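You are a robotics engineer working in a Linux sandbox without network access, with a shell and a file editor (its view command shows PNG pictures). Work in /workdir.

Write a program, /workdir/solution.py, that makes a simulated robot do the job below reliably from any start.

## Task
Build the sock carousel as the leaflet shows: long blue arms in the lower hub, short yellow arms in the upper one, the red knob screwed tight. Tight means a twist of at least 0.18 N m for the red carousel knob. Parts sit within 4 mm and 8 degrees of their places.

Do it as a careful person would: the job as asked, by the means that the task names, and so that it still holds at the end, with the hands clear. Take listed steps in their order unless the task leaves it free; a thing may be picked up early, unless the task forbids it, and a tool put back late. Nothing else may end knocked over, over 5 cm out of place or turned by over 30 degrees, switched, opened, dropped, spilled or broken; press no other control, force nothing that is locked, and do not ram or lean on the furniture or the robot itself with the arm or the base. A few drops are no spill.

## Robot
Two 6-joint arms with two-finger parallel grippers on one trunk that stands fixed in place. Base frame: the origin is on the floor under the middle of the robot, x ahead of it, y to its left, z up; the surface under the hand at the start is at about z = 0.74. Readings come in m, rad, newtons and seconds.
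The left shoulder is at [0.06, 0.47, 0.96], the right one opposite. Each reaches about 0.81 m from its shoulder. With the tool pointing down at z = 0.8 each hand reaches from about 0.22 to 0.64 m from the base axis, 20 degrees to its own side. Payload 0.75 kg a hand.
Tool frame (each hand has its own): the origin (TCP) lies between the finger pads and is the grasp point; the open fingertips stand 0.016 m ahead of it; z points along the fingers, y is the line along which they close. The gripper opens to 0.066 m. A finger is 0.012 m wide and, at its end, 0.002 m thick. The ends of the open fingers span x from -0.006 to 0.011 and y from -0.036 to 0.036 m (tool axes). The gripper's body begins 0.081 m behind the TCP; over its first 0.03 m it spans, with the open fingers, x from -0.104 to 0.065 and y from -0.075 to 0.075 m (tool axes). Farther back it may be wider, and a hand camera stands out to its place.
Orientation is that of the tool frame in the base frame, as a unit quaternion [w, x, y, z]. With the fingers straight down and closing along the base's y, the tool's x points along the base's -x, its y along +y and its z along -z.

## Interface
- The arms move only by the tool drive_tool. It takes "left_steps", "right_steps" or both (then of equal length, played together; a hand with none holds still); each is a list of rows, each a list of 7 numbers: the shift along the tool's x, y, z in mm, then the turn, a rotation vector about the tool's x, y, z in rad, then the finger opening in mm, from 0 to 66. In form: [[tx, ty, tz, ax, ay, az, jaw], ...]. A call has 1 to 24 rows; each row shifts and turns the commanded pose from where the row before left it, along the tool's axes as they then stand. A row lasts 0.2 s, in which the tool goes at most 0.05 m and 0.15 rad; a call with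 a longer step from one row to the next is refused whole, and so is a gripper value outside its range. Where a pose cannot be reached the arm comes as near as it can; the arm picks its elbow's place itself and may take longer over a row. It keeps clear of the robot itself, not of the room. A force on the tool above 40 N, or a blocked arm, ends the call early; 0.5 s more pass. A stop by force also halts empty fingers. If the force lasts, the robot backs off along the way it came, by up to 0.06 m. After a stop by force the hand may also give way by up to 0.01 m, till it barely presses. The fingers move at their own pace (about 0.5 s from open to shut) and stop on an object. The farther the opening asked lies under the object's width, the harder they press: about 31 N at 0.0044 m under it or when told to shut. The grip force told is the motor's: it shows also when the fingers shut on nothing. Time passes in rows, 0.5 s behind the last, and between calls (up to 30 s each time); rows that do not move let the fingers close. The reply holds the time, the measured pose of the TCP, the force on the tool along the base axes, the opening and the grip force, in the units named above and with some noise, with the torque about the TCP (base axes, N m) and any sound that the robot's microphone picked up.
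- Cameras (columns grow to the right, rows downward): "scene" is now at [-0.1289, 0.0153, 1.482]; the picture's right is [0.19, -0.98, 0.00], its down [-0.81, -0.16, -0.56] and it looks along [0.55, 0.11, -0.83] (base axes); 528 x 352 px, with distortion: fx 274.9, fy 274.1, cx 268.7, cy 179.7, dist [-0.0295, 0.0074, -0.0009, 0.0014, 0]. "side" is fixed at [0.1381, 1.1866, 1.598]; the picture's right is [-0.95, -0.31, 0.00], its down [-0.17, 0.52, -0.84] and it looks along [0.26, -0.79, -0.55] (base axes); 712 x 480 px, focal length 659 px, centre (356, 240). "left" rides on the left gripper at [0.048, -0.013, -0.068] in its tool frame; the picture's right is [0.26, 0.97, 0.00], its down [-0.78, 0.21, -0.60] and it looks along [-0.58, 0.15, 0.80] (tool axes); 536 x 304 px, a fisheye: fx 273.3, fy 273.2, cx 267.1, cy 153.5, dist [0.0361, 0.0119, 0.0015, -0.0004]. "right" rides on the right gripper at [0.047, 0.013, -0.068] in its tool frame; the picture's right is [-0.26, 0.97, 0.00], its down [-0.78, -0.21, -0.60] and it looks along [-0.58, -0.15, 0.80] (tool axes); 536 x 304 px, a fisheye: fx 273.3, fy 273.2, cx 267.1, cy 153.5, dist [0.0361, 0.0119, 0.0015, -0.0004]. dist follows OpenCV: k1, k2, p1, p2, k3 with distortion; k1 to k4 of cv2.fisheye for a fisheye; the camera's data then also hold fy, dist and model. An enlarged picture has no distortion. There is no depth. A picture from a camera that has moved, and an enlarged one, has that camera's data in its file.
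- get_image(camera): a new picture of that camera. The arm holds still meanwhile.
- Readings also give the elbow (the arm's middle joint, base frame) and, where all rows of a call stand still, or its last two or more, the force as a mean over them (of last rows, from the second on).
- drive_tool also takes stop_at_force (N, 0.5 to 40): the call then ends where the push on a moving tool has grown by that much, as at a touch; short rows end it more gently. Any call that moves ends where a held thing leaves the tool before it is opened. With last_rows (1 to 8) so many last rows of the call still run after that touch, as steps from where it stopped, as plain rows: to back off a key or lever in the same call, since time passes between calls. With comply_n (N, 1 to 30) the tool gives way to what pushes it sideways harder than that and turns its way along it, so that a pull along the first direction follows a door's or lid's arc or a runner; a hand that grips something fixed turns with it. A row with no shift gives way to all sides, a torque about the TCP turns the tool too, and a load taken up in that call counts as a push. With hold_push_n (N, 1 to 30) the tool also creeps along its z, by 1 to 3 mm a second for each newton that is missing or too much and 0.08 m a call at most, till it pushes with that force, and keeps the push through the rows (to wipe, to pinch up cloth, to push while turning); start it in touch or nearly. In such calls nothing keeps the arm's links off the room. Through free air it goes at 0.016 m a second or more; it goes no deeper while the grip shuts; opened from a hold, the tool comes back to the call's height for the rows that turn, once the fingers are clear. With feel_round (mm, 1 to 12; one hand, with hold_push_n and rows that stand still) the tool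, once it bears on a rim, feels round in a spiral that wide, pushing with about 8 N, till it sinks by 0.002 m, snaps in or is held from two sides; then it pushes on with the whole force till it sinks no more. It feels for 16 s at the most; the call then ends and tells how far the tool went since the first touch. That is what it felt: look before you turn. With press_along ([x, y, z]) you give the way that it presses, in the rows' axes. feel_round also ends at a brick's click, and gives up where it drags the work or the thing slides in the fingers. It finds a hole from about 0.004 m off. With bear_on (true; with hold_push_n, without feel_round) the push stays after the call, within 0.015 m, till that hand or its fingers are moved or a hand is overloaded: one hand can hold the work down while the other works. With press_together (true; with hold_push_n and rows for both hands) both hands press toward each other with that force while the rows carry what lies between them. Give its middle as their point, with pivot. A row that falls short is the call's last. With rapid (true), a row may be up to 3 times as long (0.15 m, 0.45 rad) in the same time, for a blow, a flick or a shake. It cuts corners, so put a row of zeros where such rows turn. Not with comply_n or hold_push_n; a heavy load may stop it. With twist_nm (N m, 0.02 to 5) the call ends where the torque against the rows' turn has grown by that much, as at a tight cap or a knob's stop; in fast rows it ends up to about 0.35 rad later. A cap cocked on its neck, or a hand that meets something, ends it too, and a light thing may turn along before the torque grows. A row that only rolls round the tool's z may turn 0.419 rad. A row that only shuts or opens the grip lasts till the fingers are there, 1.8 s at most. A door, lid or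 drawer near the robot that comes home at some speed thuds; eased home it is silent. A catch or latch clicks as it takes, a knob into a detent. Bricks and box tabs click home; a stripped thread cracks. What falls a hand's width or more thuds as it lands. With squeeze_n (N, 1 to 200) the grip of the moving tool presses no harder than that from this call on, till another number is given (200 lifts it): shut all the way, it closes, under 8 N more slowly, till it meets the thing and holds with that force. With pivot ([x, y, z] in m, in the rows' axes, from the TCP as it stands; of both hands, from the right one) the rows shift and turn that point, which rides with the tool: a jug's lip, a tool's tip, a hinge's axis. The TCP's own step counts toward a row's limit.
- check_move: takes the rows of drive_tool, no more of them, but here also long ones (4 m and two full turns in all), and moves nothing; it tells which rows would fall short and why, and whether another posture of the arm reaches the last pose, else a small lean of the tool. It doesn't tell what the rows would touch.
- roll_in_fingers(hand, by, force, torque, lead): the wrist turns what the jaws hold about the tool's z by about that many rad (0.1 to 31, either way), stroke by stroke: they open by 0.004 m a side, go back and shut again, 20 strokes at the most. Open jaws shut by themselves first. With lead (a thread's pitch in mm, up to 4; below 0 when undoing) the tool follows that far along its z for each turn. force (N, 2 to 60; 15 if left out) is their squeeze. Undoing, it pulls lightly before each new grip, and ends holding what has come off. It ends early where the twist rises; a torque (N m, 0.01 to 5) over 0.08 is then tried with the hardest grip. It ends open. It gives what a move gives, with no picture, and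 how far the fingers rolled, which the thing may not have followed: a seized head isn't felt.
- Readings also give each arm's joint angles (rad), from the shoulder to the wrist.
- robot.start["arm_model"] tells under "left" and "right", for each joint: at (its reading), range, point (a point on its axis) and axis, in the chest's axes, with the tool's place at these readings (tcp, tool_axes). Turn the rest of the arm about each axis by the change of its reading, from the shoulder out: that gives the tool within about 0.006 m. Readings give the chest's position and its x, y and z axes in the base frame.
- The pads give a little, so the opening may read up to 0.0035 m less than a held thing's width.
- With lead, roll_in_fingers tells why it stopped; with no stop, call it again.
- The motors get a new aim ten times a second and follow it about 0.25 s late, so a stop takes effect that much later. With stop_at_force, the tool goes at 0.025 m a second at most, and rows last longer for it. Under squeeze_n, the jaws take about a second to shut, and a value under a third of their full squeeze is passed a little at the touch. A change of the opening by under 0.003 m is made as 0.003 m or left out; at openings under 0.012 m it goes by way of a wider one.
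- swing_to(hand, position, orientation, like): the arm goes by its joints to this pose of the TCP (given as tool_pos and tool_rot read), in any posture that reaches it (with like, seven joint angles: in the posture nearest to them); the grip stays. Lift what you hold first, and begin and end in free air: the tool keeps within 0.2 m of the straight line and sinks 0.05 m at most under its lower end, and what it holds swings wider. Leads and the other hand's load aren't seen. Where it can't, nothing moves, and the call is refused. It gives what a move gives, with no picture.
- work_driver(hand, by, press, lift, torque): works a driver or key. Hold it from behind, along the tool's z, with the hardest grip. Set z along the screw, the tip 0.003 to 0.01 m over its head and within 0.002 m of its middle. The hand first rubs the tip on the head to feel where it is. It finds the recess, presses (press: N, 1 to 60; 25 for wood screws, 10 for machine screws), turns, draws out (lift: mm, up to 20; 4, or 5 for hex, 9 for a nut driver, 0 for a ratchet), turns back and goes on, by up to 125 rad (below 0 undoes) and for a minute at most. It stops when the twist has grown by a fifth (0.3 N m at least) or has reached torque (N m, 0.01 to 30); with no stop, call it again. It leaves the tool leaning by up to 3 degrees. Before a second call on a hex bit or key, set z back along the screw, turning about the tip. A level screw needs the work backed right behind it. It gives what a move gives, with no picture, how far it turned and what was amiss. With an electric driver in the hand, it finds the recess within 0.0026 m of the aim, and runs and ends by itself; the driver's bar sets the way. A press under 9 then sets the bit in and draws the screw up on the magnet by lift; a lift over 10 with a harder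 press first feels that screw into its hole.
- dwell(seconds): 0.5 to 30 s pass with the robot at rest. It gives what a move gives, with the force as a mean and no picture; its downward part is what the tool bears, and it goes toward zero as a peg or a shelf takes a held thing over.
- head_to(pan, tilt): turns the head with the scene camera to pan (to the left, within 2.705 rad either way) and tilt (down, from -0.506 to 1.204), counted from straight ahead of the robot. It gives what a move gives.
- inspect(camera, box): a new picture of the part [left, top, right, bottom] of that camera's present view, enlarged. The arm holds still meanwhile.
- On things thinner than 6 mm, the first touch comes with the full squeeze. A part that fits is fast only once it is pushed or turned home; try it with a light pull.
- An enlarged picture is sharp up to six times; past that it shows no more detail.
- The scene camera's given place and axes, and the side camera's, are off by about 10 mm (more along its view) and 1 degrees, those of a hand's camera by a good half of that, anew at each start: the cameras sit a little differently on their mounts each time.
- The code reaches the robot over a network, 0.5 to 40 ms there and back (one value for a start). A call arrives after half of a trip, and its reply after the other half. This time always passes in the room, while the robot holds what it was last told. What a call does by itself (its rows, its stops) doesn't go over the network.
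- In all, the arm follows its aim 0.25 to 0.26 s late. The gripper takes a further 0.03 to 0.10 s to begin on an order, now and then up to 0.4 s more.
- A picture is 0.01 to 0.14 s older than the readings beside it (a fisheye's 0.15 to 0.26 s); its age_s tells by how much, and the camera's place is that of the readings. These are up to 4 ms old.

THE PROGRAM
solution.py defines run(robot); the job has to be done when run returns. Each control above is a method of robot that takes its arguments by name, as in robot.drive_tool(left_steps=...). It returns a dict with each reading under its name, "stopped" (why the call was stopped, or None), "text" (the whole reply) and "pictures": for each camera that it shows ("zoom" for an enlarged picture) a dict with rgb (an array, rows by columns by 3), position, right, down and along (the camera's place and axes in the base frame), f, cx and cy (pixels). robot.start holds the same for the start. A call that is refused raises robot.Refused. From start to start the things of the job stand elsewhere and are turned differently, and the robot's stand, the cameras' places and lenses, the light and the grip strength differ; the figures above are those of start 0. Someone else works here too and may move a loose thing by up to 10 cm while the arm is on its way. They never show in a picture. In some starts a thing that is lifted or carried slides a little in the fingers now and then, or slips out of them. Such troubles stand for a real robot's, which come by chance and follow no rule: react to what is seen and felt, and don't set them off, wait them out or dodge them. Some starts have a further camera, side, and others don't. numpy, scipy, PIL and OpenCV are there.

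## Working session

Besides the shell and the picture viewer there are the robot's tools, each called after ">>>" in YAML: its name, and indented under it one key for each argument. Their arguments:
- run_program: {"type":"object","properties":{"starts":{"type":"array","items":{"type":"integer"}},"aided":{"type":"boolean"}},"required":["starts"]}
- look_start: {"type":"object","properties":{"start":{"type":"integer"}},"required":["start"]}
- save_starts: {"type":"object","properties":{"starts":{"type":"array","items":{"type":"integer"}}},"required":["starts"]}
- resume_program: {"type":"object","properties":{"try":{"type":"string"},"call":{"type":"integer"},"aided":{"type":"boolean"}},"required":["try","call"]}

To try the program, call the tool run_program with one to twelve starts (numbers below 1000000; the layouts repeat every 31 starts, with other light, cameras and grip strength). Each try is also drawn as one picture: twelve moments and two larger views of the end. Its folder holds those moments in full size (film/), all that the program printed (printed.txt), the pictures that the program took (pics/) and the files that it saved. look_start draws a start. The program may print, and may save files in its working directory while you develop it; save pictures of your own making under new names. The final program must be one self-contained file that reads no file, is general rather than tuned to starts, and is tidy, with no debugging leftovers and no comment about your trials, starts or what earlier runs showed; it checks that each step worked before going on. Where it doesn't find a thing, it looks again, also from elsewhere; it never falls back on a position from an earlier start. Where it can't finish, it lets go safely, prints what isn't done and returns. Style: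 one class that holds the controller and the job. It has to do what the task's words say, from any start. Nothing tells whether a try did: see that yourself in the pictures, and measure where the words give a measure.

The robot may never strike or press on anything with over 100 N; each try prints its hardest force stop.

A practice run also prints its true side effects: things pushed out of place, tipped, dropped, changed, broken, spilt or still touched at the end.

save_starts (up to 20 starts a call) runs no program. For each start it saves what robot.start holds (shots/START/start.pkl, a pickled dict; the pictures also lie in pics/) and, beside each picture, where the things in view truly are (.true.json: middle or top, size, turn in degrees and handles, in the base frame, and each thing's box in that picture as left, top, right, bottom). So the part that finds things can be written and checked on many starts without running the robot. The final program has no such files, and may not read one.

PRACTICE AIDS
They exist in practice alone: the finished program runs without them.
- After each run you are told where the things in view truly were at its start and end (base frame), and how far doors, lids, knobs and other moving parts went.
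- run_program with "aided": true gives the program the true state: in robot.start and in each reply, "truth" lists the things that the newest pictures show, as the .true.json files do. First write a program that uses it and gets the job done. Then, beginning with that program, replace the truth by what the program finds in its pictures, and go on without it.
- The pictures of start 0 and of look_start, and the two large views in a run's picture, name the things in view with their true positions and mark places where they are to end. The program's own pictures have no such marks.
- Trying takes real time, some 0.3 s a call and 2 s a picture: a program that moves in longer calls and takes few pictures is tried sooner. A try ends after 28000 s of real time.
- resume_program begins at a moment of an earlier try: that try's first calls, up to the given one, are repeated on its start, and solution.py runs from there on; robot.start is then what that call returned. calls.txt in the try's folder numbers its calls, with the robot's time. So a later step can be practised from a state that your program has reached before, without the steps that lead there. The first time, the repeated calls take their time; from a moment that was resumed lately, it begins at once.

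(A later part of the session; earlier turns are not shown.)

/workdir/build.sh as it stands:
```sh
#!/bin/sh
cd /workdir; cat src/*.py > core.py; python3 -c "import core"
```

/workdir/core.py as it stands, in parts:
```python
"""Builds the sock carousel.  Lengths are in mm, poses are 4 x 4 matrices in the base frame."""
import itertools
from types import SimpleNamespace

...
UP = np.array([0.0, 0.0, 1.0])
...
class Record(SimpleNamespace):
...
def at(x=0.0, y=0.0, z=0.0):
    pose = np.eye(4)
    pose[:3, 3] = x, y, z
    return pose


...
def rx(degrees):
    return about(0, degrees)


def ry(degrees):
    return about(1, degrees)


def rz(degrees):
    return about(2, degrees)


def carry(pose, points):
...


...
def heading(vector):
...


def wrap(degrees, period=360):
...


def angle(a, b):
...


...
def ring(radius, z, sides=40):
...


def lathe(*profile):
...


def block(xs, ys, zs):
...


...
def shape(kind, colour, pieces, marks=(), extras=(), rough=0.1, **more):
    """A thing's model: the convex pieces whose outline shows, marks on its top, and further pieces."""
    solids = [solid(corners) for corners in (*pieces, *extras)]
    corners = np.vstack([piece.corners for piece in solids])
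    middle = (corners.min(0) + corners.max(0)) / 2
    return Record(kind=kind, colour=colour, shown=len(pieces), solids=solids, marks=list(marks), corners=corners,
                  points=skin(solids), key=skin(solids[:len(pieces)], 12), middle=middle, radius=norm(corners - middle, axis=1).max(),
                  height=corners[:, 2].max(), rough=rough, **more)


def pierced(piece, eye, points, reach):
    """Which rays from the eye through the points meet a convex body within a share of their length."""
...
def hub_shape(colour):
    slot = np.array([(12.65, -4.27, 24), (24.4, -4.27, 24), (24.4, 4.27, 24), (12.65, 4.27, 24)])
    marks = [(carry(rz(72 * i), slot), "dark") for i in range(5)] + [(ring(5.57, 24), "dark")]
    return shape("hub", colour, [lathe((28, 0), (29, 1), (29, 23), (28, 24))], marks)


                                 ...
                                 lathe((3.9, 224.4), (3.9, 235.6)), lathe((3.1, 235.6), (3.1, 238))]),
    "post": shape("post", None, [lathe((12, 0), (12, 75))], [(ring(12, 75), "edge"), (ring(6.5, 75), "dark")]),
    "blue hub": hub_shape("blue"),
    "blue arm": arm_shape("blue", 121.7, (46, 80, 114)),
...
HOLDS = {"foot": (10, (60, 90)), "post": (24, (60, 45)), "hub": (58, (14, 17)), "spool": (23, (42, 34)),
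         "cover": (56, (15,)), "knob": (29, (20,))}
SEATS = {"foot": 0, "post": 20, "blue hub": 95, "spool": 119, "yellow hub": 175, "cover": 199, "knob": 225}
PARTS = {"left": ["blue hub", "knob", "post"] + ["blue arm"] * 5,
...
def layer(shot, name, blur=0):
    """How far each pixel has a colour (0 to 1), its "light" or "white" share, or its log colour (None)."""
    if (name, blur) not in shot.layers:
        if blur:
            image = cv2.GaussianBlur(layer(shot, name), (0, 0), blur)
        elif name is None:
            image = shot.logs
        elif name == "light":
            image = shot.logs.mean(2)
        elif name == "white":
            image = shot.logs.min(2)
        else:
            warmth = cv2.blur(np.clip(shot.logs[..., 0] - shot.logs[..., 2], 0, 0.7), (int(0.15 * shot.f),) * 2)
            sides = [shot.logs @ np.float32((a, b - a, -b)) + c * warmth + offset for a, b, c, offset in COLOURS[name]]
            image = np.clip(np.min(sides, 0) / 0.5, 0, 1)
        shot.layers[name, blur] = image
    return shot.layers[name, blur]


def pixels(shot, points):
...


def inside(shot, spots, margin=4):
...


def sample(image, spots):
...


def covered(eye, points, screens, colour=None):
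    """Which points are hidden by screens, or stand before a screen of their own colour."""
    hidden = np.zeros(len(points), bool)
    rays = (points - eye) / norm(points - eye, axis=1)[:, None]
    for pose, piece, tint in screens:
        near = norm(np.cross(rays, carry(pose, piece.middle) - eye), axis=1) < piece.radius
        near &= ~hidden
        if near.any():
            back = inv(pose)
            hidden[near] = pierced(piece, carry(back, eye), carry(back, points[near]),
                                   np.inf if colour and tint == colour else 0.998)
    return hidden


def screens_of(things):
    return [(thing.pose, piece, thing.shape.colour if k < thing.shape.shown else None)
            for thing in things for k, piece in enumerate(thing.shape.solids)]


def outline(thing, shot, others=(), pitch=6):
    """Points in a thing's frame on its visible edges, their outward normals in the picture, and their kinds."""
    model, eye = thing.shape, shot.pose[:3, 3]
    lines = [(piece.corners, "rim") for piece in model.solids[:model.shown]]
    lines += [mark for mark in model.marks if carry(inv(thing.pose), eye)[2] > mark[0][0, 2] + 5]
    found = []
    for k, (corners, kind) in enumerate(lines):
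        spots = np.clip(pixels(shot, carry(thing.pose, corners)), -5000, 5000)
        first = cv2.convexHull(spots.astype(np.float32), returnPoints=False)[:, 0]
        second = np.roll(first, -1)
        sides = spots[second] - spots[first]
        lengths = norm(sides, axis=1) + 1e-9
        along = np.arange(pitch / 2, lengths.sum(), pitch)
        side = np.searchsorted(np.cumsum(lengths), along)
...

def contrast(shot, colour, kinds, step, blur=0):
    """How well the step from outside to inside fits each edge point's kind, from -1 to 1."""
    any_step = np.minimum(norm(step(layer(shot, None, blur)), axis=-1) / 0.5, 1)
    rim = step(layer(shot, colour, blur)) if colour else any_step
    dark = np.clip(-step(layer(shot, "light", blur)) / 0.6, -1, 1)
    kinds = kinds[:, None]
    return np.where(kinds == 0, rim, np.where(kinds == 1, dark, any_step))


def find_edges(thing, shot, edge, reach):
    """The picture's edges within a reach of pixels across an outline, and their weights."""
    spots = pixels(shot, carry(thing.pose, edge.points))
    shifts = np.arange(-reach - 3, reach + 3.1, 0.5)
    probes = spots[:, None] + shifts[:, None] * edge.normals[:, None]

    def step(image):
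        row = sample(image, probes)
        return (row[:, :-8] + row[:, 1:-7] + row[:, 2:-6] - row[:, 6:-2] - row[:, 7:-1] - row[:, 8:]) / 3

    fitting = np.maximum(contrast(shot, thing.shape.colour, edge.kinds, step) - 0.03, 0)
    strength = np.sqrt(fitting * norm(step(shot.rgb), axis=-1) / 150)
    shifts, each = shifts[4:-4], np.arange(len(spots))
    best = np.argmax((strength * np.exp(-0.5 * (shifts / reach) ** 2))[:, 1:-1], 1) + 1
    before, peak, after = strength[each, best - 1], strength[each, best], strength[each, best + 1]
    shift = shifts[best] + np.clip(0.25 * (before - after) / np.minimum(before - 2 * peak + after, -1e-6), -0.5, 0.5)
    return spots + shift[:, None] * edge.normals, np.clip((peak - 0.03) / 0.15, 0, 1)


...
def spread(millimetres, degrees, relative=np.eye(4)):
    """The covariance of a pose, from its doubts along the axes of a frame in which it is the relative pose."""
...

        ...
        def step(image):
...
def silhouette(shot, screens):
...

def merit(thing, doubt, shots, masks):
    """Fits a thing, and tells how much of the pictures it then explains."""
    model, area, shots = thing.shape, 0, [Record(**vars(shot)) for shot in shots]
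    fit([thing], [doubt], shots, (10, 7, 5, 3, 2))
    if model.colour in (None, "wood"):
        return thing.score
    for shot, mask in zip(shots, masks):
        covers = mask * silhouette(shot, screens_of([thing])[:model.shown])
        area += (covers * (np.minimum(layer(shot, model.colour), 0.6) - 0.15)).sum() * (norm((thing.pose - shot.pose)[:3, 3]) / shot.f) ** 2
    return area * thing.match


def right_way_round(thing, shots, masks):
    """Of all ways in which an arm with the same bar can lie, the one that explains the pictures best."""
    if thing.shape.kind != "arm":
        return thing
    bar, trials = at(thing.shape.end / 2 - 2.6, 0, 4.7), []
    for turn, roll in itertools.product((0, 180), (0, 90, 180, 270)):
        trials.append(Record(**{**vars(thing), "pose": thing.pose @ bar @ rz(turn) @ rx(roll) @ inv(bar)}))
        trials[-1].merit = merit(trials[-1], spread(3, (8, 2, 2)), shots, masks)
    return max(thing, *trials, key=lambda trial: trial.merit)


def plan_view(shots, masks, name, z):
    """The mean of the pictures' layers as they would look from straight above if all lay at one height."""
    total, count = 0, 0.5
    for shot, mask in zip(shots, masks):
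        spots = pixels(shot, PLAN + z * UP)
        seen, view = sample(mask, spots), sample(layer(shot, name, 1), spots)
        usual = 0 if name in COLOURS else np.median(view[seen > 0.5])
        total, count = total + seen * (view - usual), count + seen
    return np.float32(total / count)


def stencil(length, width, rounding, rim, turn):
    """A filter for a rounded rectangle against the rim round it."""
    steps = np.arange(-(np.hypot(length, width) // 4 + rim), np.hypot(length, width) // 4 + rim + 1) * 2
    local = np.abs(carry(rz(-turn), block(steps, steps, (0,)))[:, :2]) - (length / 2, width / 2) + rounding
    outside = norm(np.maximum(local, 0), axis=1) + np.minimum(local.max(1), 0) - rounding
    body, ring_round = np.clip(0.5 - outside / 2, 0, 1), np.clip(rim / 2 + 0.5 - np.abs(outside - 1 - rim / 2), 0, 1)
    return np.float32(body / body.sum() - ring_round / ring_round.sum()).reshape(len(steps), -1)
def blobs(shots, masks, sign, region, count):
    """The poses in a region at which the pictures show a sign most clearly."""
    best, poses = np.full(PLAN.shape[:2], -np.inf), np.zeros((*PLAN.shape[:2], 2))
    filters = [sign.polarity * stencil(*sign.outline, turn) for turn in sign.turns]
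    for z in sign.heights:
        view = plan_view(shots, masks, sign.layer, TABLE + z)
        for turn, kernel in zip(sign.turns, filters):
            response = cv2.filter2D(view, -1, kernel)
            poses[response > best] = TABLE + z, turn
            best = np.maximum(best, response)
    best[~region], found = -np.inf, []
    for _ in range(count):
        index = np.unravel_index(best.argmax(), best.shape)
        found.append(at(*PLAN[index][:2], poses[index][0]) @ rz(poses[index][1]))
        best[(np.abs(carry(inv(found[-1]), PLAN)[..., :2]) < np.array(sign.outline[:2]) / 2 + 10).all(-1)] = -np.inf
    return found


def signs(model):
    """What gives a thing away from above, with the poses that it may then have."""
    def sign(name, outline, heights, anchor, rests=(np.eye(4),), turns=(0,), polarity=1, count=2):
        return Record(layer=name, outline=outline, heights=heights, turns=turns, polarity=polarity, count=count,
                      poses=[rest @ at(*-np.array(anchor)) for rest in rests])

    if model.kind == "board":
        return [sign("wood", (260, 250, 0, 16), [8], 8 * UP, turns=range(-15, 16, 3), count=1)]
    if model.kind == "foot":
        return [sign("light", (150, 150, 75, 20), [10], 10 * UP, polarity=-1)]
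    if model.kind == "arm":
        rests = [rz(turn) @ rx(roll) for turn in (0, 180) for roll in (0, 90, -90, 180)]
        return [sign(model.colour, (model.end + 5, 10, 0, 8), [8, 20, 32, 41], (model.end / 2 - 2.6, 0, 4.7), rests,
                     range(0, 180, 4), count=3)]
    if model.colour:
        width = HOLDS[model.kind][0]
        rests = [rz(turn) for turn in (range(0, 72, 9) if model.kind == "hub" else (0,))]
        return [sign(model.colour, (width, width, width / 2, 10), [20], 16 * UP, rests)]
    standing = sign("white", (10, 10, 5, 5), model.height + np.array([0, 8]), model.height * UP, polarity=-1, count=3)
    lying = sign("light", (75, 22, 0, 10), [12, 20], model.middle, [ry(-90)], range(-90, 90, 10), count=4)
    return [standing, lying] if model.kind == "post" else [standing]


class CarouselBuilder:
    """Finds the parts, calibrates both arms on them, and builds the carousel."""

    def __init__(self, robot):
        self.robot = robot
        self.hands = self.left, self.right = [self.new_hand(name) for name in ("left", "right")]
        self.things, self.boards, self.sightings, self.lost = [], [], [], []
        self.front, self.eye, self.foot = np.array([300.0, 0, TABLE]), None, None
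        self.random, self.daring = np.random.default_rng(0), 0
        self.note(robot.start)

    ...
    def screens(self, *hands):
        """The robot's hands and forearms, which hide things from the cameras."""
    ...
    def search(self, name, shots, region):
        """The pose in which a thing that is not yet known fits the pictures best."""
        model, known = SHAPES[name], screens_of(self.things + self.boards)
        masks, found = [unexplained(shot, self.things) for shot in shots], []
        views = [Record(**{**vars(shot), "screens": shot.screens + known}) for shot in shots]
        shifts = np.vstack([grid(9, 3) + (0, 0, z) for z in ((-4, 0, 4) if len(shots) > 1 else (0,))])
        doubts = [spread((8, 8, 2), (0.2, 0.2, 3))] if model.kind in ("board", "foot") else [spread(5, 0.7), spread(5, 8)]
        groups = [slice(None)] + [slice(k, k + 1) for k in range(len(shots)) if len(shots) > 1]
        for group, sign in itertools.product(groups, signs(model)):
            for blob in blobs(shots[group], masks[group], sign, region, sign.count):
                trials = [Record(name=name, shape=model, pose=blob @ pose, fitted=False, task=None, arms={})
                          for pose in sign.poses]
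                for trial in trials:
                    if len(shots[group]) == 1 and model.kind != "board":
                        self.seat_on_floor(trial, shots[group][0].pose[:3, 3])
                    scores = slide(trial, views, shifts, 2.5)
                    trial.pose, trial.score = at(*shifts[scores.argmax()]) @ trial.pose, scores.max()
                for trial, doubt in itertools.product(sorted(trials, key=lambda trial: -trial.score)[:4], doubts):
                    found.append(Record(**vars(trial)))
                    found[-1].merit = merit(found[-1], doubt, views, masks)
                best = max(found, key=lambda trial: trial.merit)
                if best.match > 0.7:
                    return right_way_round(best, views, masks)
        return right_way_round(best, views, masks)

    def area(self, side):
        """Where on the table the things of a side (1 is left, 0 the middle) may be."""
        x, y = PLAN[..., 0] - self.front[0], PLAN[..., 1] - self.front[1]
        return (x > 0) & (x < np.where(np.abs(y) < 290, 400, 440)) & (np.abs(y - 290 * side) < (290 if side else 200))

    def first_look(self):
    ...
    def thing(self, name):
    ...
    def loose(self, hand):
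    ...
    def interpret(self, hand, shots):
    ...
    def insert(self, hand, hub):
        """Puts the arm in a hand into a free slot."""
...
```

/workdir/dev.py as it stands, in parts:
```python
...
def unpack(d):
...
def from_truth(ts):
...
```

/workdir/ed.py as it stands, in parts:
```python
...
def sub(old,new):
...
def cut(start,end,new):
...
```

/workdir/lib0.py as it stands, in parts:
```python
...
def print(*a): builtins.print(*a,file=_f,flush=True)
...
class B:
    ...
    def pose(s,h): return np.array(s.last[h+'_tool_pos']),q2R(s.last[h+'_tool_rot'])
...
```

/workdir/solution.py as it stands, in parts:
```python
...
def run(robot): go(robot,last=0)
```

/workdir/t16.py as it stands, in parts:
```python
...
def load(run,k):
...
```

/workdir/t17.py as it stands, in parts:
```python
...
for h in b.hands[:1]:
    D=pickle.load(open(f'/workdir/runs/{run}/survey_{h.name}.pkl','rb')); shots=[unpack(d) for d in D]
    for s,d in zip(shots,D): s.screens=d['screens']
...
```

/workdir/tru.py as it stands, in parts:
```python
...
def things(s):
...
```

View /workdir/v/a.png

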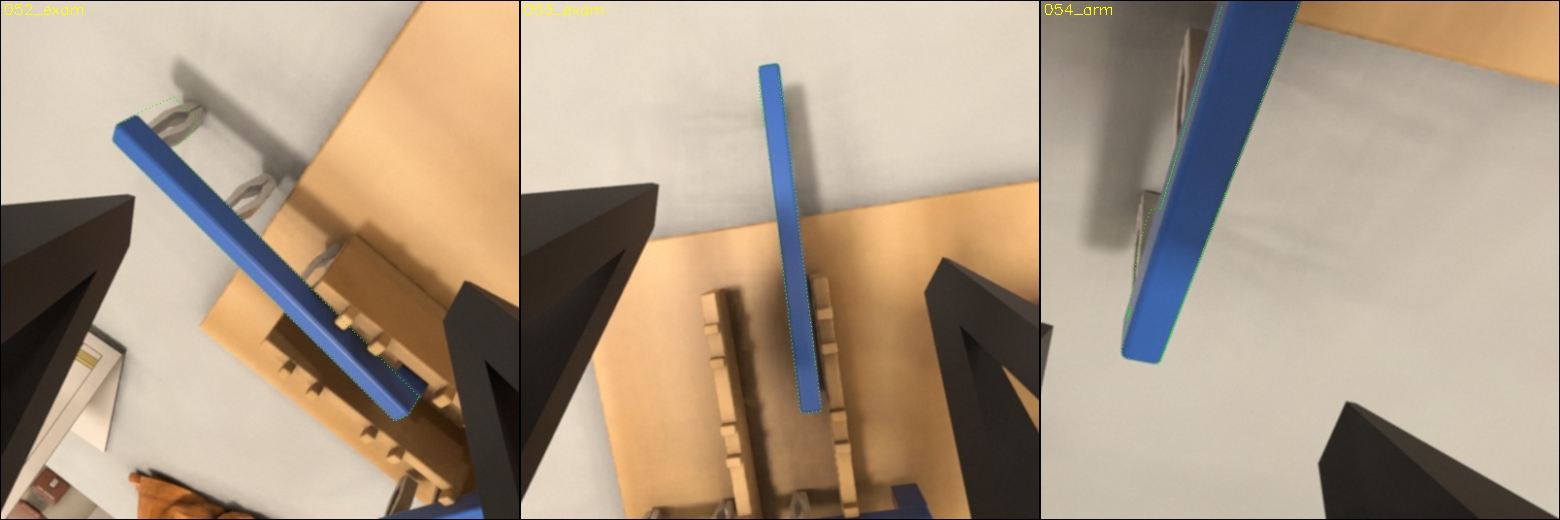

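```bash
cd /workdir && awk '/^STEP 8/,/^enter/' runs/022_start20/log.txt | grep -E "^plan|meeting" | cut -c1-170; awk '/^STEP 5/,/Setback/' runs/022_start2/log.txt | grep -v "creep" | cut -c1-200; echo; awk '/^STEP 13/,/Setback/' runs/022_start25/log.txt | grep -v "creep" | cut -c1-200; grep -h "^ height.*arm" runs/022*/log.txt | awk '{printf "%s ", $5}'; echo;  grep -h "^ height" runs/022*/log.txt | grep -v arm | awk '{printf "%s %s %s; ", $3,$4,$5}'
```

```text
plan blue arm [399. 477. 743.] ('left', 'right', (-90, 63, 0, 180), (0, 100, 15, 0), 'room 0.6 cost 166', array([ -9.,  35., 112.,  -0.,  33., -98.])) 1.8s
plan blue arm [400. 478. 745.] ('left', 'right', (-90, 22, 0, 180), (0, 54, 30, 180), 'room 2.2 cost 88', array([ -2.,  35., 112.,   0.,  32., -91.])) 2.8s
meeting [ -49.   38.   51.   19.   61. -154.] [ 488.   60. 1040.] 1.4s
STEP 5 add_arm [1]
plan blue arm [615. 240. 773.] ('left', 'left', (0, 63, 15, 0), (0, 63, 15, 0), 'room 8.0 cost 30', array([-35.,  62.,  55.,  24.,  56.,  91.])) 0.4s
 examine 55 blue arm 0.88 [526.6 165.3 761.2] hd 41 tilt 7
plan blue arm [527. 165. 761.] ('left', 'left', (0, 100, -15, 0), (0, 100, -15, 0), 'room 3.5 cost 62', array([-31.,  70.,  37.,  23.,  70., -80.])) 0.3s
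 locate 57 arm 0.99 448 [526.28 166.07 761.21] [ 0.28  0.76 -0.08  0.01  0.01 -0.04]
  glide left [600. 229. 810.] miss [ 1.2  0.5 -0.4] [ 0.1 -0.2 -0.2] q [-31.  68.  37.  23.  73. -78.] F [4.2, -2.8, 1.9] w 28.1
  jaw left (0, 200) 7.0 28.2 [ 0.5  0.4 -0.3]
  glide left [601. 229. 833.] miss [-0.8  0.3  0. ] [-0.3  0.1  0.1] q [-31.  67.  35.  22.  75. -77.] F [-2.2, 0.6, -4.9] w 7.0
enter left blue arm cost=18.0 heading=31.0 q=[-43.  49.  50.  15.  77. -77.] low=[-43.  51.  55.  15.  70. -79.] slot=0 turn=0.0
 observe [58] True 0.54 0.97 part [ 0.  -0.  15.2 -0.   8.7  0. ] work [2.1 0.5 1.5] [-0.   0.   0.3] cam [ 0.8 -0.9  2.9] sep 0 tip [-4.9  2.1 39.3]
  glide left [490. 136. 917.] miss [-0.2  0.1  0.4] [-0.1 -0.3 -0.3] q [-46.  49.  54.  24.  74. -83.] F [6.6, -6.8, 0.0] w 7.0
 observe [59, 60] True 0.71 0.97 part [  3.1  -0.  -12.6  -0.   -7.5   0. ] work [-2.3 -0.4 -1.6] [-0.7  4.9 -0.3] cam [-1.  -1.3  0.3] [-1.2 -1.9  0.4] sep 60 tip [ 7.5 -1.5  2.3]
  glide left [492. 139. 905.] miss [-0.4  0.4 -1.2] [-0.4  0.3  0.1] q [-42.  50.  51.  12.  76. -75.] F [-9.5, 8.5, -1.2] w 7.0
 observe [61, 62] True 0.63 0.97 part [ 0.3  0.   1.1  0.   0.5 -0. ] work [ 0.2  0.2 -1.6] [ 1.2 -4.1 -0.2] cam [-0.4 -1.1  0.5] [-0.  -1.3  0.4] sep 61 tip [ 1.9  1.6 11.9]
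  glide left [489. 135. 912.] miss [-0.7  1.7 -2.5] [-0.2 -0.   0.1] q [-44.  50.  49.  16.  77. -78.] F [-6.1, 7.0, -3.5] w 7.0
 observe [63, 64] True 0.67 0.97 part [ 0.4 -0.1 -0.8 -0.   0.1  0. ] work [0.6 0.2 0.6] [-0.  -0.3 -0.4] cam [-0.5 -0.7  0.3] [-0.2 -1.7  0.2] sep 60 tip [0.4 2.  8.1]
 sink True 7.3 of 8.6 extra calls 0
 observe [65] True 0.85 0.98 part [-0.4  0.1  7.6  0.   4.3 -0. ] work [ 0. -0. -0.] [0.2 0.1 0.6] cam [-0.1 -2.2 -0.2] sep 0 tip [-2.2  0.6  0.7]
  glide left [488. 136. 911.] miss [ 0.2  0.6 -0.8] [-0.1 -0.1  0. ] q [-44.  49.  52.  17.  75. -79.] F [-0.1, 0.3, -5.0] w 7.0
 observe [66] True 0.73 0.98 part [ 0.6 -0.   0.1  0.   0.1  0. ] work [ 0.2 -1.2  0.8] [-0.1 -0.3  0.1] cam [ 0.5 -2.8  0.6] sep 0 tip [-1.3  1.2 27.4]
  glide left [488. 133. 915.] miss [-0.3  1.3 -0.6] [-0.2 -0.3  0.2] q [-46.  50.  51.  21.  76. -82.] F [-3.5, 4.5, 0.9] w 7.0
 observe [67, 68] True 0.66 0.96 part [-0.  -0.   0.1  0.  -0.2  0. ] work [-0.2  1.9 -1.6] [-0.2 -0.1  0. ] cam [-0.2 -0.8 -0.5] [ 0.  -0.4 -0.4] sep 60 tip [0.2 1.8 7.6]
 sink True 8.4 of 10.1 extra calls 0
 observe [69] False 0.29 1.00 part [-0.3  0.   1.6  0.   1.9 -0. ] work [ 0. -0.  0.] [-0.7  4.6 -0.2] cam [-0.6 -0.2 -2.4] sep 0 tip [ 1.4 -0.2 -3.6]
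  glide left [489. 137. 918.] miss [-0.8  0.6  0.7] [-0.1 -0.  -0. ] q [-45.  49.  53.  22.  75. -82.] F [-1.5, -0.4, -5.0] w 7.0
 observe [70] True 0.67 0.95 part [-0.2  0.   7.4  0.   4.7 -0. ] work [0.  0.1 1.4] [-0.1  0.2 -0.1] cam [-0.1  0.3  0.5] sep 0 tip [ 1.1 -1.7 32.5]
  glide left [487. 135. 914.] miss [-0.1  0.7 -0.1] [-0.2 -0.3 -0.2] q [-47.  48.  55.  26.  74. -85.] F [3.8, -4.4, 2.0] w 7.0
 observe [71, 72] True 0.68 0.95 part [ 0.4 -0.1  0.9 -0.   0.2  0. ] work [-0.3  1.5 -0.8] [ 0.2  0.1 -0.1] cam [-0.2  2.1  0.1] [-0.7  0.8 -0. ] sep 77 tip [0.6 1.3 7.7]
 sink True 8.0 of 8.7 extra calls 0
 observe [73] True 0.78 0.97 part [ 0.2  0.1  7.4  0.   4.5 -0.1] work [ 0. -0.  0.] [-1.3  4.1  0.3] cam [-0.3 -0.  -1.9] sep 0 tip [-2.8 -0.5  2.7]
  glide left [487. 137. 910.] miss [-0.6  0.5  1.4] [-0.   0.   0.1] q [-47.  48.  57.  27.  71. -86.] F [-0.8, 1.1, -5.1] w 7.0
PRINT Setback: the blue arm does not go in. ['add_arm', 'insert', 'enter']

STEP 13 add_arm [2]
plan yellow arm [ 563. -191.  772.] ('right', 'right', (0, 38, -45, 180), (0, 38, -45, 180), 'room 3.6 cost 86', array([ 35.,  57.,  76., -72.,  24., -82.])) 0.3s
turn 39.359154280550456
  jaw left (0,) 0.0 15.6 [-0.   0.1  0.2]
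  glide left [485. 123. 952.] miss [ 0.2 -0.4 -0.8] [-0.1 -0.1 -0.2] q [-38.  38.  64.  -4.  59.  12.] F [1.4, 0.8, 3.3] w 0.0
  glide left [417. 137. 986.] miss [-0.9 -0.  -0. ] [0.2 0.2 0.2] q [-42.  25.  78.  -2.  58.   6.] F [0.7, 0.0, -5.3] w 0.0
 find_turn 147 [0.82 0.85] [39.4 39.9]
 turned 39.3
 examine 149 yellow arm 0.88 [ 562.2 -190.4  772.3] hd 0 tilt 5
plan yellow arm [ 562. -190.  772.] ('right', 'right', (0, 46, -45, 180), (0, 46, -45, 180), 'room 5.3 cost 59', array([ 36.,  59.,  71., -67.,  30., -92.])) 0.2s
 locate 151 arm 0.91 107 [ 562.68 -191.04  772.31] [ 0.51 -0.65 -0.05  0.   -0.    0.02]
  glide right [ 599. -190.  805.] miss [ 0.2  0.3 -0.9] [0.1 0.  0.2] q [ 36.  56.  71. -63.  31. -96.] F [-6.4, -3.4, 3.4] w 27.5
  jaw right (0, 200) 7.0 22.5 [ 0.2 -0.1 -0.3]
  glide right [ 599. -190.  829.] miss [-1.8 -0.8 -1.1] [-0.  -0.4  0. ] q [ 36.  54.  71. -63.  32. -97.] F [8.2, 6.2, -5.7] w 7.0
enter right yellow arm cost=36.0 heading=40.0 q=[  57.   59.   28.  -16.   49. -158.] low=[  57.   59.   36.  -18.   41. -154.] slot=1 turn=0.0
 observe [152] True 1.00 0.89 part [ 0.5  0.  -0.6  0.  -0.8 -0. ] work [-0.1 -0.4 -0.8] [-0.1 -1.3 -0.9] cam [-0.9  4.8 -0.8] sep 0 tip [ 0.9 -1.6 25.3]
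  glide right [477.  92. 988.] miss [-0.1  0.1 -0.5] [ 0.1 -0.2 -0.2] q [  58.   61.   25.  -21.   52. -156.] F [-9.5, -17.3, -2.9] w 7.0
 observe [153, 154] True 0.92 0.49 part [ 0.4 -0.  -0.4 -0.  -0.1  0. ] work [-3.1  0.8 -1.5] [-0.1 -0.   0. ] cam [-3.4  6.1 -2.2] [ 2.8  3.3 -2.7] sep 59 tip [ 1.  -2.3  8.4]
 sink True 11.6 of 11.1 extra calls 0
 observe [155] True 0.73 0.77 part [-0.8  0.   3.5 -0.   8.7 -0. ] work [ 0. -0.  0.] [-0.3  1.4  0.4] cam [-1.6  4.6 -4.3] sep 0 tip [-3.6  0.2 -3. ]
 sink False 0.5 of 19.3 extra calls -3
 observe [156] True 0.71 0.79 part [-0.1 -0.   0.7  0.   0.9  0. ] work [ 0. -0. -0.] [-0.9  0.6 -0.3] cam [-1.5  4.9 -4.1] sep 0 tip [-4.   0.5 -2.6]
 sink False -0.3 of 19.8 extra calls -3
 observe [157] True 0.74 0.84 part [ 0.  -0.   0.1 -0.   0.2  0. ] work [ 0. -0. -0.] [-0.1  0.1 -0.4] cam [-1.5  4.8 -4.4] sep 0 tip [-3.6  0.7 -2.4]
 sink False -0.7 of 20.0 extra calls -3
 observe [158] True 0.68 0.81 part [ 0.1 -0.  -0.3 -0.  -0.   0. ] work [ 0. -0.  0.] [ 0.1  0.2 -0.1] cam [-1.5  4.7 -4. ] sep 0 tip [-3.   0.7 -2.3]
PRINT Setback: the yellow arm does not go down. ['add_arm', 'insert']
1.1 1.7 1.4 1.6 0.7 0.9 1.1 0.7 1.3 0.1 0.9 1.2 2.0 0.6 None 0.6 1.3 0.8 1.5 0.9 0.6 1.2 0.5 1.5 None 3.2 1.7 0.8 3.2 1.1 2.4 1.3 1.4 1.6 1.0 0.9 None None None 
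post -0.1 [0.87; blue hub -0.4; spool -0.1 [0.86; yellow hub 0.1; post 0.1 [0.88; blue hub -1.9; spool 0.9 [0.85; yellow hub 0.6; post 0.5 [0.8; blue hub 0.1; post 0.2 [0.72; blue hub -0.4; spool 0.3 [0.83; yellow hub -0.6; post 0.4 [0.85; blue hub -1.2; 
```

```bash
cd /workdir/runs && python3 ../mont.py 4 400 022_start2/055_exam.jpg 022_start2/063_obs.jpg 022_start2/064_obs.jpg 022_start2/073_obs.jpg 022_start25/153_obs.jpg 022_start25/154_obs.jpg 022_start25/155_obs.jpg 022_start25/158_obs.jpg
```

```text
(no output)
```

View /workdir/v/a.png

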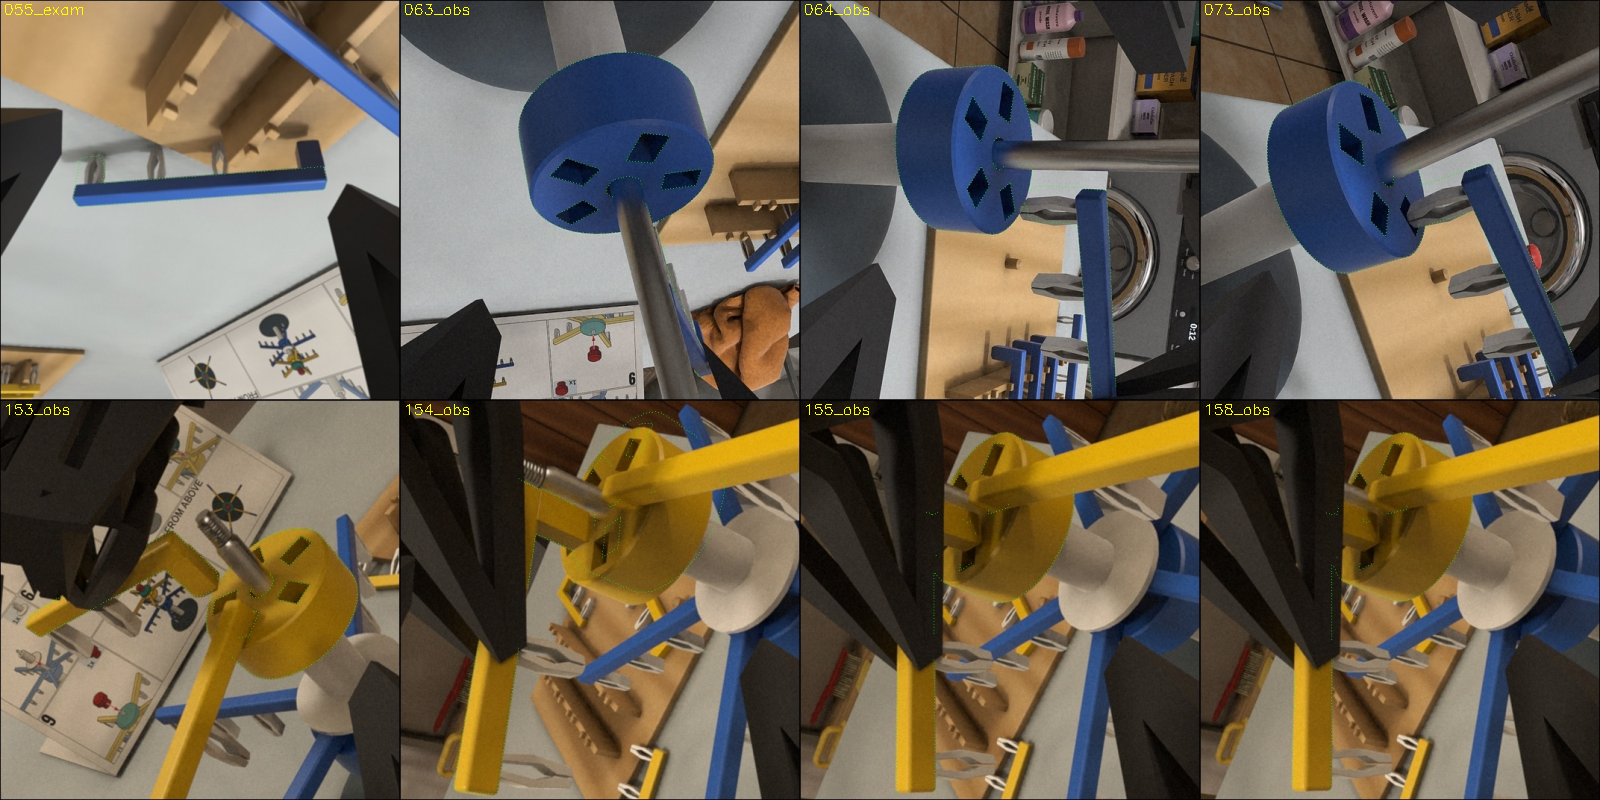

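```bash
cd /workdir && grep -E "examine|^plan" runs/022_start18/log.txt | tail -8 | cut -c1-150; grep -E "examine|^plan" runs/022_start20/log.txt | tail -4 | cut -c1-150;  grep -E "examine|^plan" runs/022_start25/log.txt | tail -9 | cut -c1-150; grep -E "examine|^plan" runs/022_start0/log.txt | tail -4 | cut -c1-150; cat > t18.py <<'E'
from t16 import *
b=load('022_start18',2)
h=b.left; print(h.upper,h.fore,h.tool,h.shoulder,b.right.shoulder)
print(b.thing('post').pose)
print([t for t in tru.things(18) if 'post' in t['name']])
E
python3 t18.py; awk '/^STEP 7/,/Setback/' runs/022_start25/log.txt | tail -12 | cut -c1-170
```

```text
 examine 34 post 0.66 [ 635.5 -242.1  758.8] hd 4 tilt 87
 examine 35 post 0.58 [ 599.7 -291.4  753.3] hd -87 tilt 90
 examine 37 post 0.61 [ 602.  -283.4  756.4] hd 73 tilt 96
plan post [ 602. -283.  756.] None 4.2s
 examine 40 post 0.60 [ 663.  -231.8  757.6] hd -4 tilt 90
plan post [ 663. -232.  758.] None 4.0s
 examine 43 post 0.61 [ 633.  -227.4  746.2] hd -11 tilt 90
plan post [ 633. -227.  746.] None 3.6s
plan blue arm [707. 414. 745.] None 0.1s
plan blue arm [707. 414. 745.] None 0.7s
 examine 123 blue arm 0.96 [706.7 414.3 744.6] hd 87 tilt 90
plan blue arm [707. 414. 745.] None 0.1s
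plan yellow arm [ 523. -139.  751.] None 0.2s
plan yellow arm [ 523. -139.  751.] None 0.8s
plan yellow arm [682. -68. 742.] None 0.1s
 examine 200 yellow arm 0.87 [ 523.1 -139.2  750.8] hd -107 tilt 89
plan yellow arm [ 523. -139.  751.] None 0.5s
plan yellow arm [682. -68. 742.] None 0.6s
plan yellow arm [ 523. -139.  751.] None 0.5s
 examine 207 yellow arm 0.97 [681.  -69.2 744. ] hd -165 tilt 109
plan yellow arm [681. -69. 744.] None 0.1s
plan yellow arm [ 493. -109.  755.] None 0.7s
plan yellow arm [ 493. -109.  755.] None 1.3s
 examine 169 yellow arm 0.98 [ 492.9 -109.   754.3] hd 15 tilt 87
plan yellow arm [ 493. -109.  754.] None 0.7s
305.89530888851505 299.95521332358936 199.7182765797862 [ 60.1 470.1 959.9] [  60.1 -469.9  959.9]
[[  0.     0.98  -0.17 627.51]
 [ -0.     0.17   0.98   4.07]
 [  1.     0.     0.   752.  ]
 [  0.     0.     0.     1.  ]]
[{'name': 'white carousel post', 'centre': [0.45, 0.506, 0.751], 'size': [0.024, 0.023, 0.075], 'yaw': 9.0, 'tilt': 90, 'foot_top_z': [0.736, 0.766], 'box': [435, 156, 475, 173]}]
STEP 7 add_arm [3]
plan blue arm [568. 403. 773.] ('left', 'left', (0, 100, -15, 0), (0, 100, -15, 0), 'room 8.0 cost 60', array([-6., 65., 45.,  1., 54., -8.])) 0.3s
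 examine 63 blue arm 0.91 [567.3 401.  773.5] hd 0 tilt 1
plan blue arm [567. 401. 774.] ('left', 'left', (0, 100, -15, 0), (0, 100, -15, 0), 'room 8.0 cost 60', array([-7., 66., 45.,  4., 55., -9.])) 0.1s
 locate 65 arm 0.58 42 [566.92 401.89 773.53] [-0.35  0.85 -0.02  0.    0.   -0.04]
  glide left [666. 402. 811.] miss [-0.9  1.  -1.1] [ 0.1 -0.3 -0.2] q [-8. 64. 43.  4. 59. -9.] F [2.1, -1.1, 2.0] w 28.1
  creep [-0.9  1.  -6.1] cmd [-0.8  1.4 -5.9] -> [ 0.7 -0.3 -0. ] F [2.9, -1.2, 2.8]
  creep [ 0.7 -0.3 -9. ] cmd [ 3.5 -4.1 -3.5] -> [-0.2 -0.3 -0.4] F [-14.6, 3.0, 1.7]
  creep [-0.2 -0.3 -8.4] cmd [ 1.6 -0.6 -8. ] -> [-2.2  0.6 -2.2] F [-6.1, 1.2, 2.4]
  creep [-2.2  0.6 -3.2] cmd [-2.9  4.1  5.6] -> [ 3.  -1.3  2.9] F [9.3, -1.0, 0.1]
  glide left [666. 401. 831.] miss [-0.5  1.7 -0.8] [-0.1 -0.  -0.1] q [-8. 62. 43.  4. 61. -9.] F [0.0, 0.3, -4.5] w 28.1
PRINT Setback: the blue arm was missed. ['add_arm', 'fetch', 'take']
```

```bash
cd /workdir/runs/022_start18 && ls *survey*; python3 ../../mont.py 3 530 $(ls *survey.jpg | head -3)
```

```text
018_survey.jpg
019_survey.jpg
020_survey.jpg
021_survey.jpg
022_survey.jpg
023_survey.jpg
survey_left.pkl
survey_right.pkl
```

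View /workdir/v/a.png

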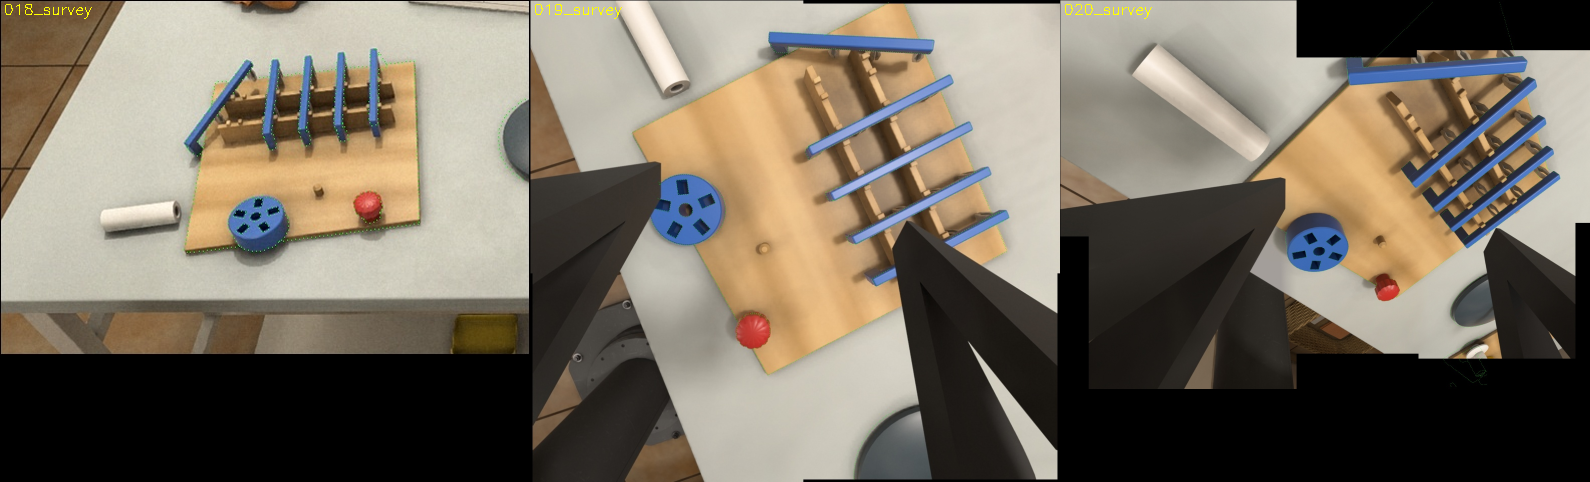

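```bash
cd /workdir && cat ed.py && rm -rf old/src_024 && cp -r src old/src_024 && cat > /tmp/e.py <<'E'
import sys; sys.path.insert(0,'/workdir')
from ed import *
sub('import itertools\n','import functools\nimport itertools\n')
cut('def covered(','def screens_of','''def covered(eye, points, screens, colour=None):
    """Which points are hidden by screens, or stand before a screen of their own colour."""
    hidden = np.zeros(len(points), bool)
    rays = (points - eye) / norm(points - eye, axis=1)[:, None]
    middles = np.reshape([pose[:3, :3] @ piece.middle + pose[:3, 3] - eye for pose, piece, _ in screens], (-1, 3))
    close = (middles @ rays.T) ** 2 > ((middles ** 2).sum(1) - [piece.radius ** 2 for _, piece, _ in screens])[:, None]
    for k in np.flatnonzero(close.any(1)):
        (pose, piece, tint), near = screens[k], close[k] & ~hidden
        hidden[near] = pierced(piece, (eye - pose[:3, 3]) @ pose[:3, :3], (points[near] - pose[:3, 3]) @ pose[:3, :3],
                               np.inf if colour and tint == colour else 0.998)
    return hidden


''')
sub('''    lines += [mark for mark in model.marks if carry(inv(thing.pose), eye)[2] > mark[0][0, 2] + 5]
''','''    level = carry(inv(thing.pose), eye)[2]
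    lines += [(corners, kind) for corners, kind in model.marks if (level > corners[0, 2] + 5 if corners[0, 2] else level < -5)]
''')
cut('def contrast(','def find_edges','''def contrast(shot, colour, kinds, step, blur=0):
    """How well the step from outside to inside fits each edge point's kind, from -1 to 1."""
    def of_kind(kind):
        if kind == "dark":
            return np.clip(-step(layer(shot, "light", blur)) / 0.6, -1, 1)
        if kind == "rim" and colour:
            return step(layer(shot, colour, blur))
        return np.minimum(norm(step(layer(shot, None, blur)), axis=-1) / 0.5, 1)

    return sum((kinds == k)[:, None] * of_kind(kind) for k, kind in enumerate(EDGE_KINDS) if k in kinds)


''')
sub('''        elif name == "white":
            image = shot.logs.min(2)
''','''        elif name == "white":
            image = shot.logs.min(2)
        elif name == "tinted":
            image = np.clip((np.ptp(shot.logs, axis=2) - 0.35) / 0.2, 0, 1)
''')
sub('''its "light" or "white" share, or its log colour (None)."""''','''is "tinted", "light" or "white", or its log colour (None)."""''')
sub('''[(ring(5.57, 24), "dark")]''','''[(ring(5.57, z), "dark") for z in (0, 24)]''')
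sub('''[(ring(12, 75), "edge"), (ring(6.5, 75), "dark")]),''','''
                  [(ring(radius, z), kind) for radius, kind in ((12, "edge"), (6.5, "dark")) for z in (0, 75)]),''')
sub('''[lathe((12, 0), (12, 75))], \n''','''[lathe((12, 0), (12, 75))],\n''')
sub('''the convex pieces whose outline shows, marks on its top, and further pieces''','''the convex pieces whose outline shows, marks on its top and bottom, and further pieces''')
cut('def merit(','def plan_view','''def merit(thing, doubt, shots, masks):
    """Fits a thing, and tells how much of the pictures it then explains."""
    model, shots = thing.shape, [Record(**vars(shot)) for shot in shots]
    fit([thing], [doubt], shots, (10, 7, 5, 3, 2))
    if model.kind in ("board", "foot"):
        return thing.score
    area, tint = 1e-9, 0
    for shot, mask in zip(shots, masks):
        covers = (mask * silhouette(shot, screens_of([thing])[:model.shown])) > 0
        grain = (norm((thing.pose - shot.pose)[:3, 3]) / shot.f) ** 2
        area += covers.sum() * grain
        tint += np.minimum(layer(shot, model.colour or "tinted")[covers], 0.6).sum() * grain
    if model.colour:
        return (tint - 0.15 * area) * thing.match
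    wrong = max(tint / area - 0.3, 0) * 3
    thing.match -= wrong
    return thing.score - 500 * wrong


def tenon_shown(arm, shots):
    """How much the pictures speak for (below 0: against) an arm's tenon being where its pose has it."""
    points, colour, total = carry(arm.pose, block((-2, 2), (0,), range(-5, -18, -3))), arm.shape.colour, 0
    for shot in shots:
        spots = pixels(shot, points)
        seen = inside(shot, spots) & (sample(shot.rgb, spots[None])[0].max(1) > 0)
        seen &= ~covered(shot.pose[:3, 3], points, shot.screens + screens_of([arm])[:1], colour)
        total += (np.minimum(sample(layer(shot, colour), spots[None])[0], 0.5) - 0.25)[seen].sum()
    return total


def same_bar(arm, turn, roll):
    """The pose of an arm whose bar lies in the same place, turned end for end or rolled."""
    bar = at(arm.shape.end / 2 - 2.6, 0, 4.7)
    return arm.pose @ bar @ rz(turn) @ rx(roll) @ inv(bar)


def right_way_round(thing, shots):
    """Of all ways in which an arm with the same bar can lie, the one that the pictures bear out best."""
    if thing.shape.kind != "arm":
        return thing
    trials = [Record(**{**vars(thing), "pose": same_bar(thing, turn, roll)})
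              for turn, roll in itertools.product((0, 180), (0, 90, 180, 270))]
    for trial in trials:
        views = [Record(**vars(shot)) for shot in shots]
        fit([trial], [spread(3, (8, 2, 2))], views, (10, 7, 5, 3, 2))
        trial.merit = tenon_shown(trial, views) + 8 * trial.match
    return max(trials, key=lambda trial: trial.merit)


''')
sub('''        seen, view = sample(mask, spots), sample(layer(shot, name, 1), spots)
''','''        seen, view = sample(mask, spots), sample(layer(shot, name, 1), spots)
        seen *= 1 - sample(layer(shot, "tinted"), spots) * pale
''')
sub('def plan_view(shots, masks, name, z):','def plan_view(shots, masks, name, z, pale=False):')
sub('plan_view(shots, masks, sign.layer, TABLE + z)','plan_view(shots, masks, sign.layer, TABLE + z, sign.pale)')
cut('def signs(','\n\nclass CarouselBuilder' if False else None,'') if False else None
E
python3 /tmp/e.py; grep -n "right_way_round" src/*.py
```

```text
import glob
def find(old):
    hits=[p for p in sorted(glob.glob('/workdir/src/*.py')) if old in open(p).read()]
    assert len(hits)==1,(hits,old[:70]); return hits[0]
def sub(old,new):
    p=find(old); s=open(p).read(); assert s.count(old)==1,('many',old[:70]); open(p,'w').write(s.replace(old,new))
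def cut(start,end,new):
    p=find(start); s=open(p).read(); i=s.index(start); j=s.index(end,i) if end else len(s); open(p,'w').write(s[:i]+new+s[j:])
src/35_search.py:60:def right_way_round(thing, shots):
src/60_finding.py:40:                    return right_way_round(best, views, masks)
src/60_finding.py:41:        return right_way_round(best, views, masks)
```

```bash
cd /workdir && cat > /tmp/e.py <<'E'
import sys; sys.path.insert(0,'/workdir')
from ed import *
cut('def signs(',None,'''def signs(model):
    """What gives a thing away from above, with the poses that it may then have; the usual ones come first."""
    def sign(name, outline, heights, anchor, rests=(np.eye(4),), turns=(0,), polarity=1, count=2):
        return Record(layer=name, outline=outline, heights=heights, turns=turns, polarity=polarity, count=count,
                      poses=[rest @ at(*-np.array(anchor)) for rest in rests], pale=name == "light" and polarity > 0)

    if model.kind == "board":
        return [sign("wood", (260, 250, 0, 16), [8], 8 * UP, turns=range(-15, 16, 3), count=1)]
    if model.kind == "foot":
        return [sign("light", (150, 150, 75, 20), [10], 10 * UP, polarity=-1)]
    if model.kind == "arm":
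        rests = [rz(turn) @ rx(roll) for turn in (0, 180) for roll in (0, 90, -90, 180)]
        return [sign(model.colour, (model.end + 5, 10, 0, 8), [8, 20, 32, 41], (model.end / 2 - 2.6, 0, 4.7), rests,
                     range(0, 180, 4), count=3)]
    fallen = [ry(180)] + [rz(turn) @ ry(SIDE_TILTS[model.kind]) for turn in range(0, 360, 30)]
    if model.colour:
        width = HOLDS[model.kind][0]
        rests = [rz(turn) for turn in (range(0, 72, 9) if model.kind == "hub" else (0,))]
        return [sign(model.colour, (width, width, width / 2, 10), [20], 16 * UP, rests),
                sign(model.colour, (width, width, width / 2, 10), [20], model.middle, fallen, count=1)]
    found = [sign("white", (10, 10, 5, 5), model.height + np.array([0, 8]), model.height * UP, polarity=-1, count=3)]
    for name, polarity in ("light", 1), ("tinted", -1):
        if model.kind == "post":
            found.append(sign(name, (75, 22, 0, 10), [12, 20], model.middle, [ry(-90)], range(-90, 90, 10), polarity, 3))
        else:
            found.append(sign(name, (46, 46, 23, 10), [24], model.middle, fallen, polarity=polarity))
    return found
''')
sub('''SEATS = {"foot": 0,''','''SIDE_TILTS = {"post": 90, "hub": 90, "spool": 110, "cover": 30, "knob": 72}
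SEATS = {"foot": 0,''')
sub('''                if best.match > 0.7:
                    return right_way_round(best, views, masks)
        return right_way_round(best, views, masks)
''','''                if best.match > 0.7:
                    break
            if best.match > 0.7:
                break
        best = right_way_round(best, views)
        for shot in shots:
            shot.layers.clear()
        return best
''')
E
python3 /tmp/e.py; ./build.sh; cat > t19.py <<'E'
"replay surveys"
from t16 import *
import resource,glob,re
def truth(run):
    return from_truth(tru.things(int(run.split('start')[1])%31))
def replay(run):
    b=load(run,0); T=truth(run); out=[]; t0=time.process_time()
    for t in b.things: t.fitted=t.name=='foot'
    for h in b.hands:
        D=pickle.load(open(f'/workdir/runs/{run}/survey_{h.name}.pkl','rb')); shots=[unpack(d) for d in D]
        for s,d in zip(shots,D): s.screens=d['screens']
        CarouselBuilder.search=CarouselBuilder.search; b.__class__=CarouselBuilder; b.interpret(h,shots)
        pairs=[]
        for t in b.loose(h):
            c=carry(t.pose,t.shape.middle); U=[u for u in T if u.name==t.name]
            u=min(U,key=lambda u:norm(np.array(u.truth['centre'])*1000-c),default=None)
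            if u and norm(c-np.array(u.truth['centre'])*1000)<25: pairs.append((t,u,c-np.array(u.truth['centre'])*1000))
            elif t.match<.7 or t.name!='knob' or t.pose[2,2]<.9: out.append('%s? %s m%.2f tilt %.0f'%(t.name,c.round(),t.match,angle(t.pose[:3,2],UP)))
        d=np.median([p[2] for p in pairs],0)
        for t,u,e in pairs:
            dy=wrap(heading(t.pose[:3,0])-u.truth['yaw'])*(t.shape.kind=='arm'); dt=angle(t.pose[:3,2],UP)-u.truth['tilt']
            if norm(e-d)>3.5 or abs(dy)>8 or abs(dt)>8 or t.match<.65: out.append('%s %s e%.0f dy%.0f dt%.0f m%.2f'%(t.name,u.truth['centre'],norm(e-d),dy,dt,t.match))
    print(run,'%.0fs %dMB'%(time.process_time()-t0,resource.getrusage(0).ru_maxrss//1024),'; '.join(out),flush=True)
    pickle.dump((b,0),open(f'runs/{run}/cp_new.pkl','wb'))
for r in sys.argv[1:]: replay(r)
E
export OMP_NUM_THREADS=1; (python3 t19.py 022_start18 022_start0 022_start2 022_start5 022_start20 022_start25 > /tmp/o1 2>&1 &) ; python3 t19.py 024_start32 024_start34 024_start37 024_start39 024_start40 024_start41; sleep 15; cat /tmp/o1
```

```text
024_start32 26s 283MB blue hub? [524. 434. 758.] m0.88 tilt 0; yellow arm [0.42, -0.275, 0.749] e3 dy0 dt-15 m0.81
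024_start34 25s 318MB 
024_start37 26s 318MB blue arm [0.618, 0.245, 0.768] e4 dy-0 dt12 m0.82
024_start39 26s 318MB 
024_start40 32s 388MB knob? [469. 174. 751.] m0.70 tilt 180; yellow hub? [ 541. -280.  758.] m0.98 tilt 0
024_start41 38s 388MB blue arm [0.4, 0.23, 0.744] e1 dy0 dt-4 m0.62; spool [0.395, -0.234, 0.768] e4 dy0 dt1 m0.86
022_start18 30s 406MB blue arm [0.625, 0.275, 0.768] e5 dy-1 dt15 m0.82
022_start0 24s 406MB blue arm [0.345, 0.332, 0.756] e4 dy-1 dt0 m0.95
022_start2 32s 406MB blue hub [0.361, 0.418, 0.757] e2 dy0 dt160 m0.64; yellow arm [0.556, -0.206, 0.768] e3 dy1 dt9 m0.86
022_start5 30s 406MB spool? [393. -59. 766.] m0.70 tilt 1
022_start20 27s 406MB blue arm [0.618, 0.331, 0.768] e4 dy-1 dt16 m0.86
022_start25 26s 406MB 
```

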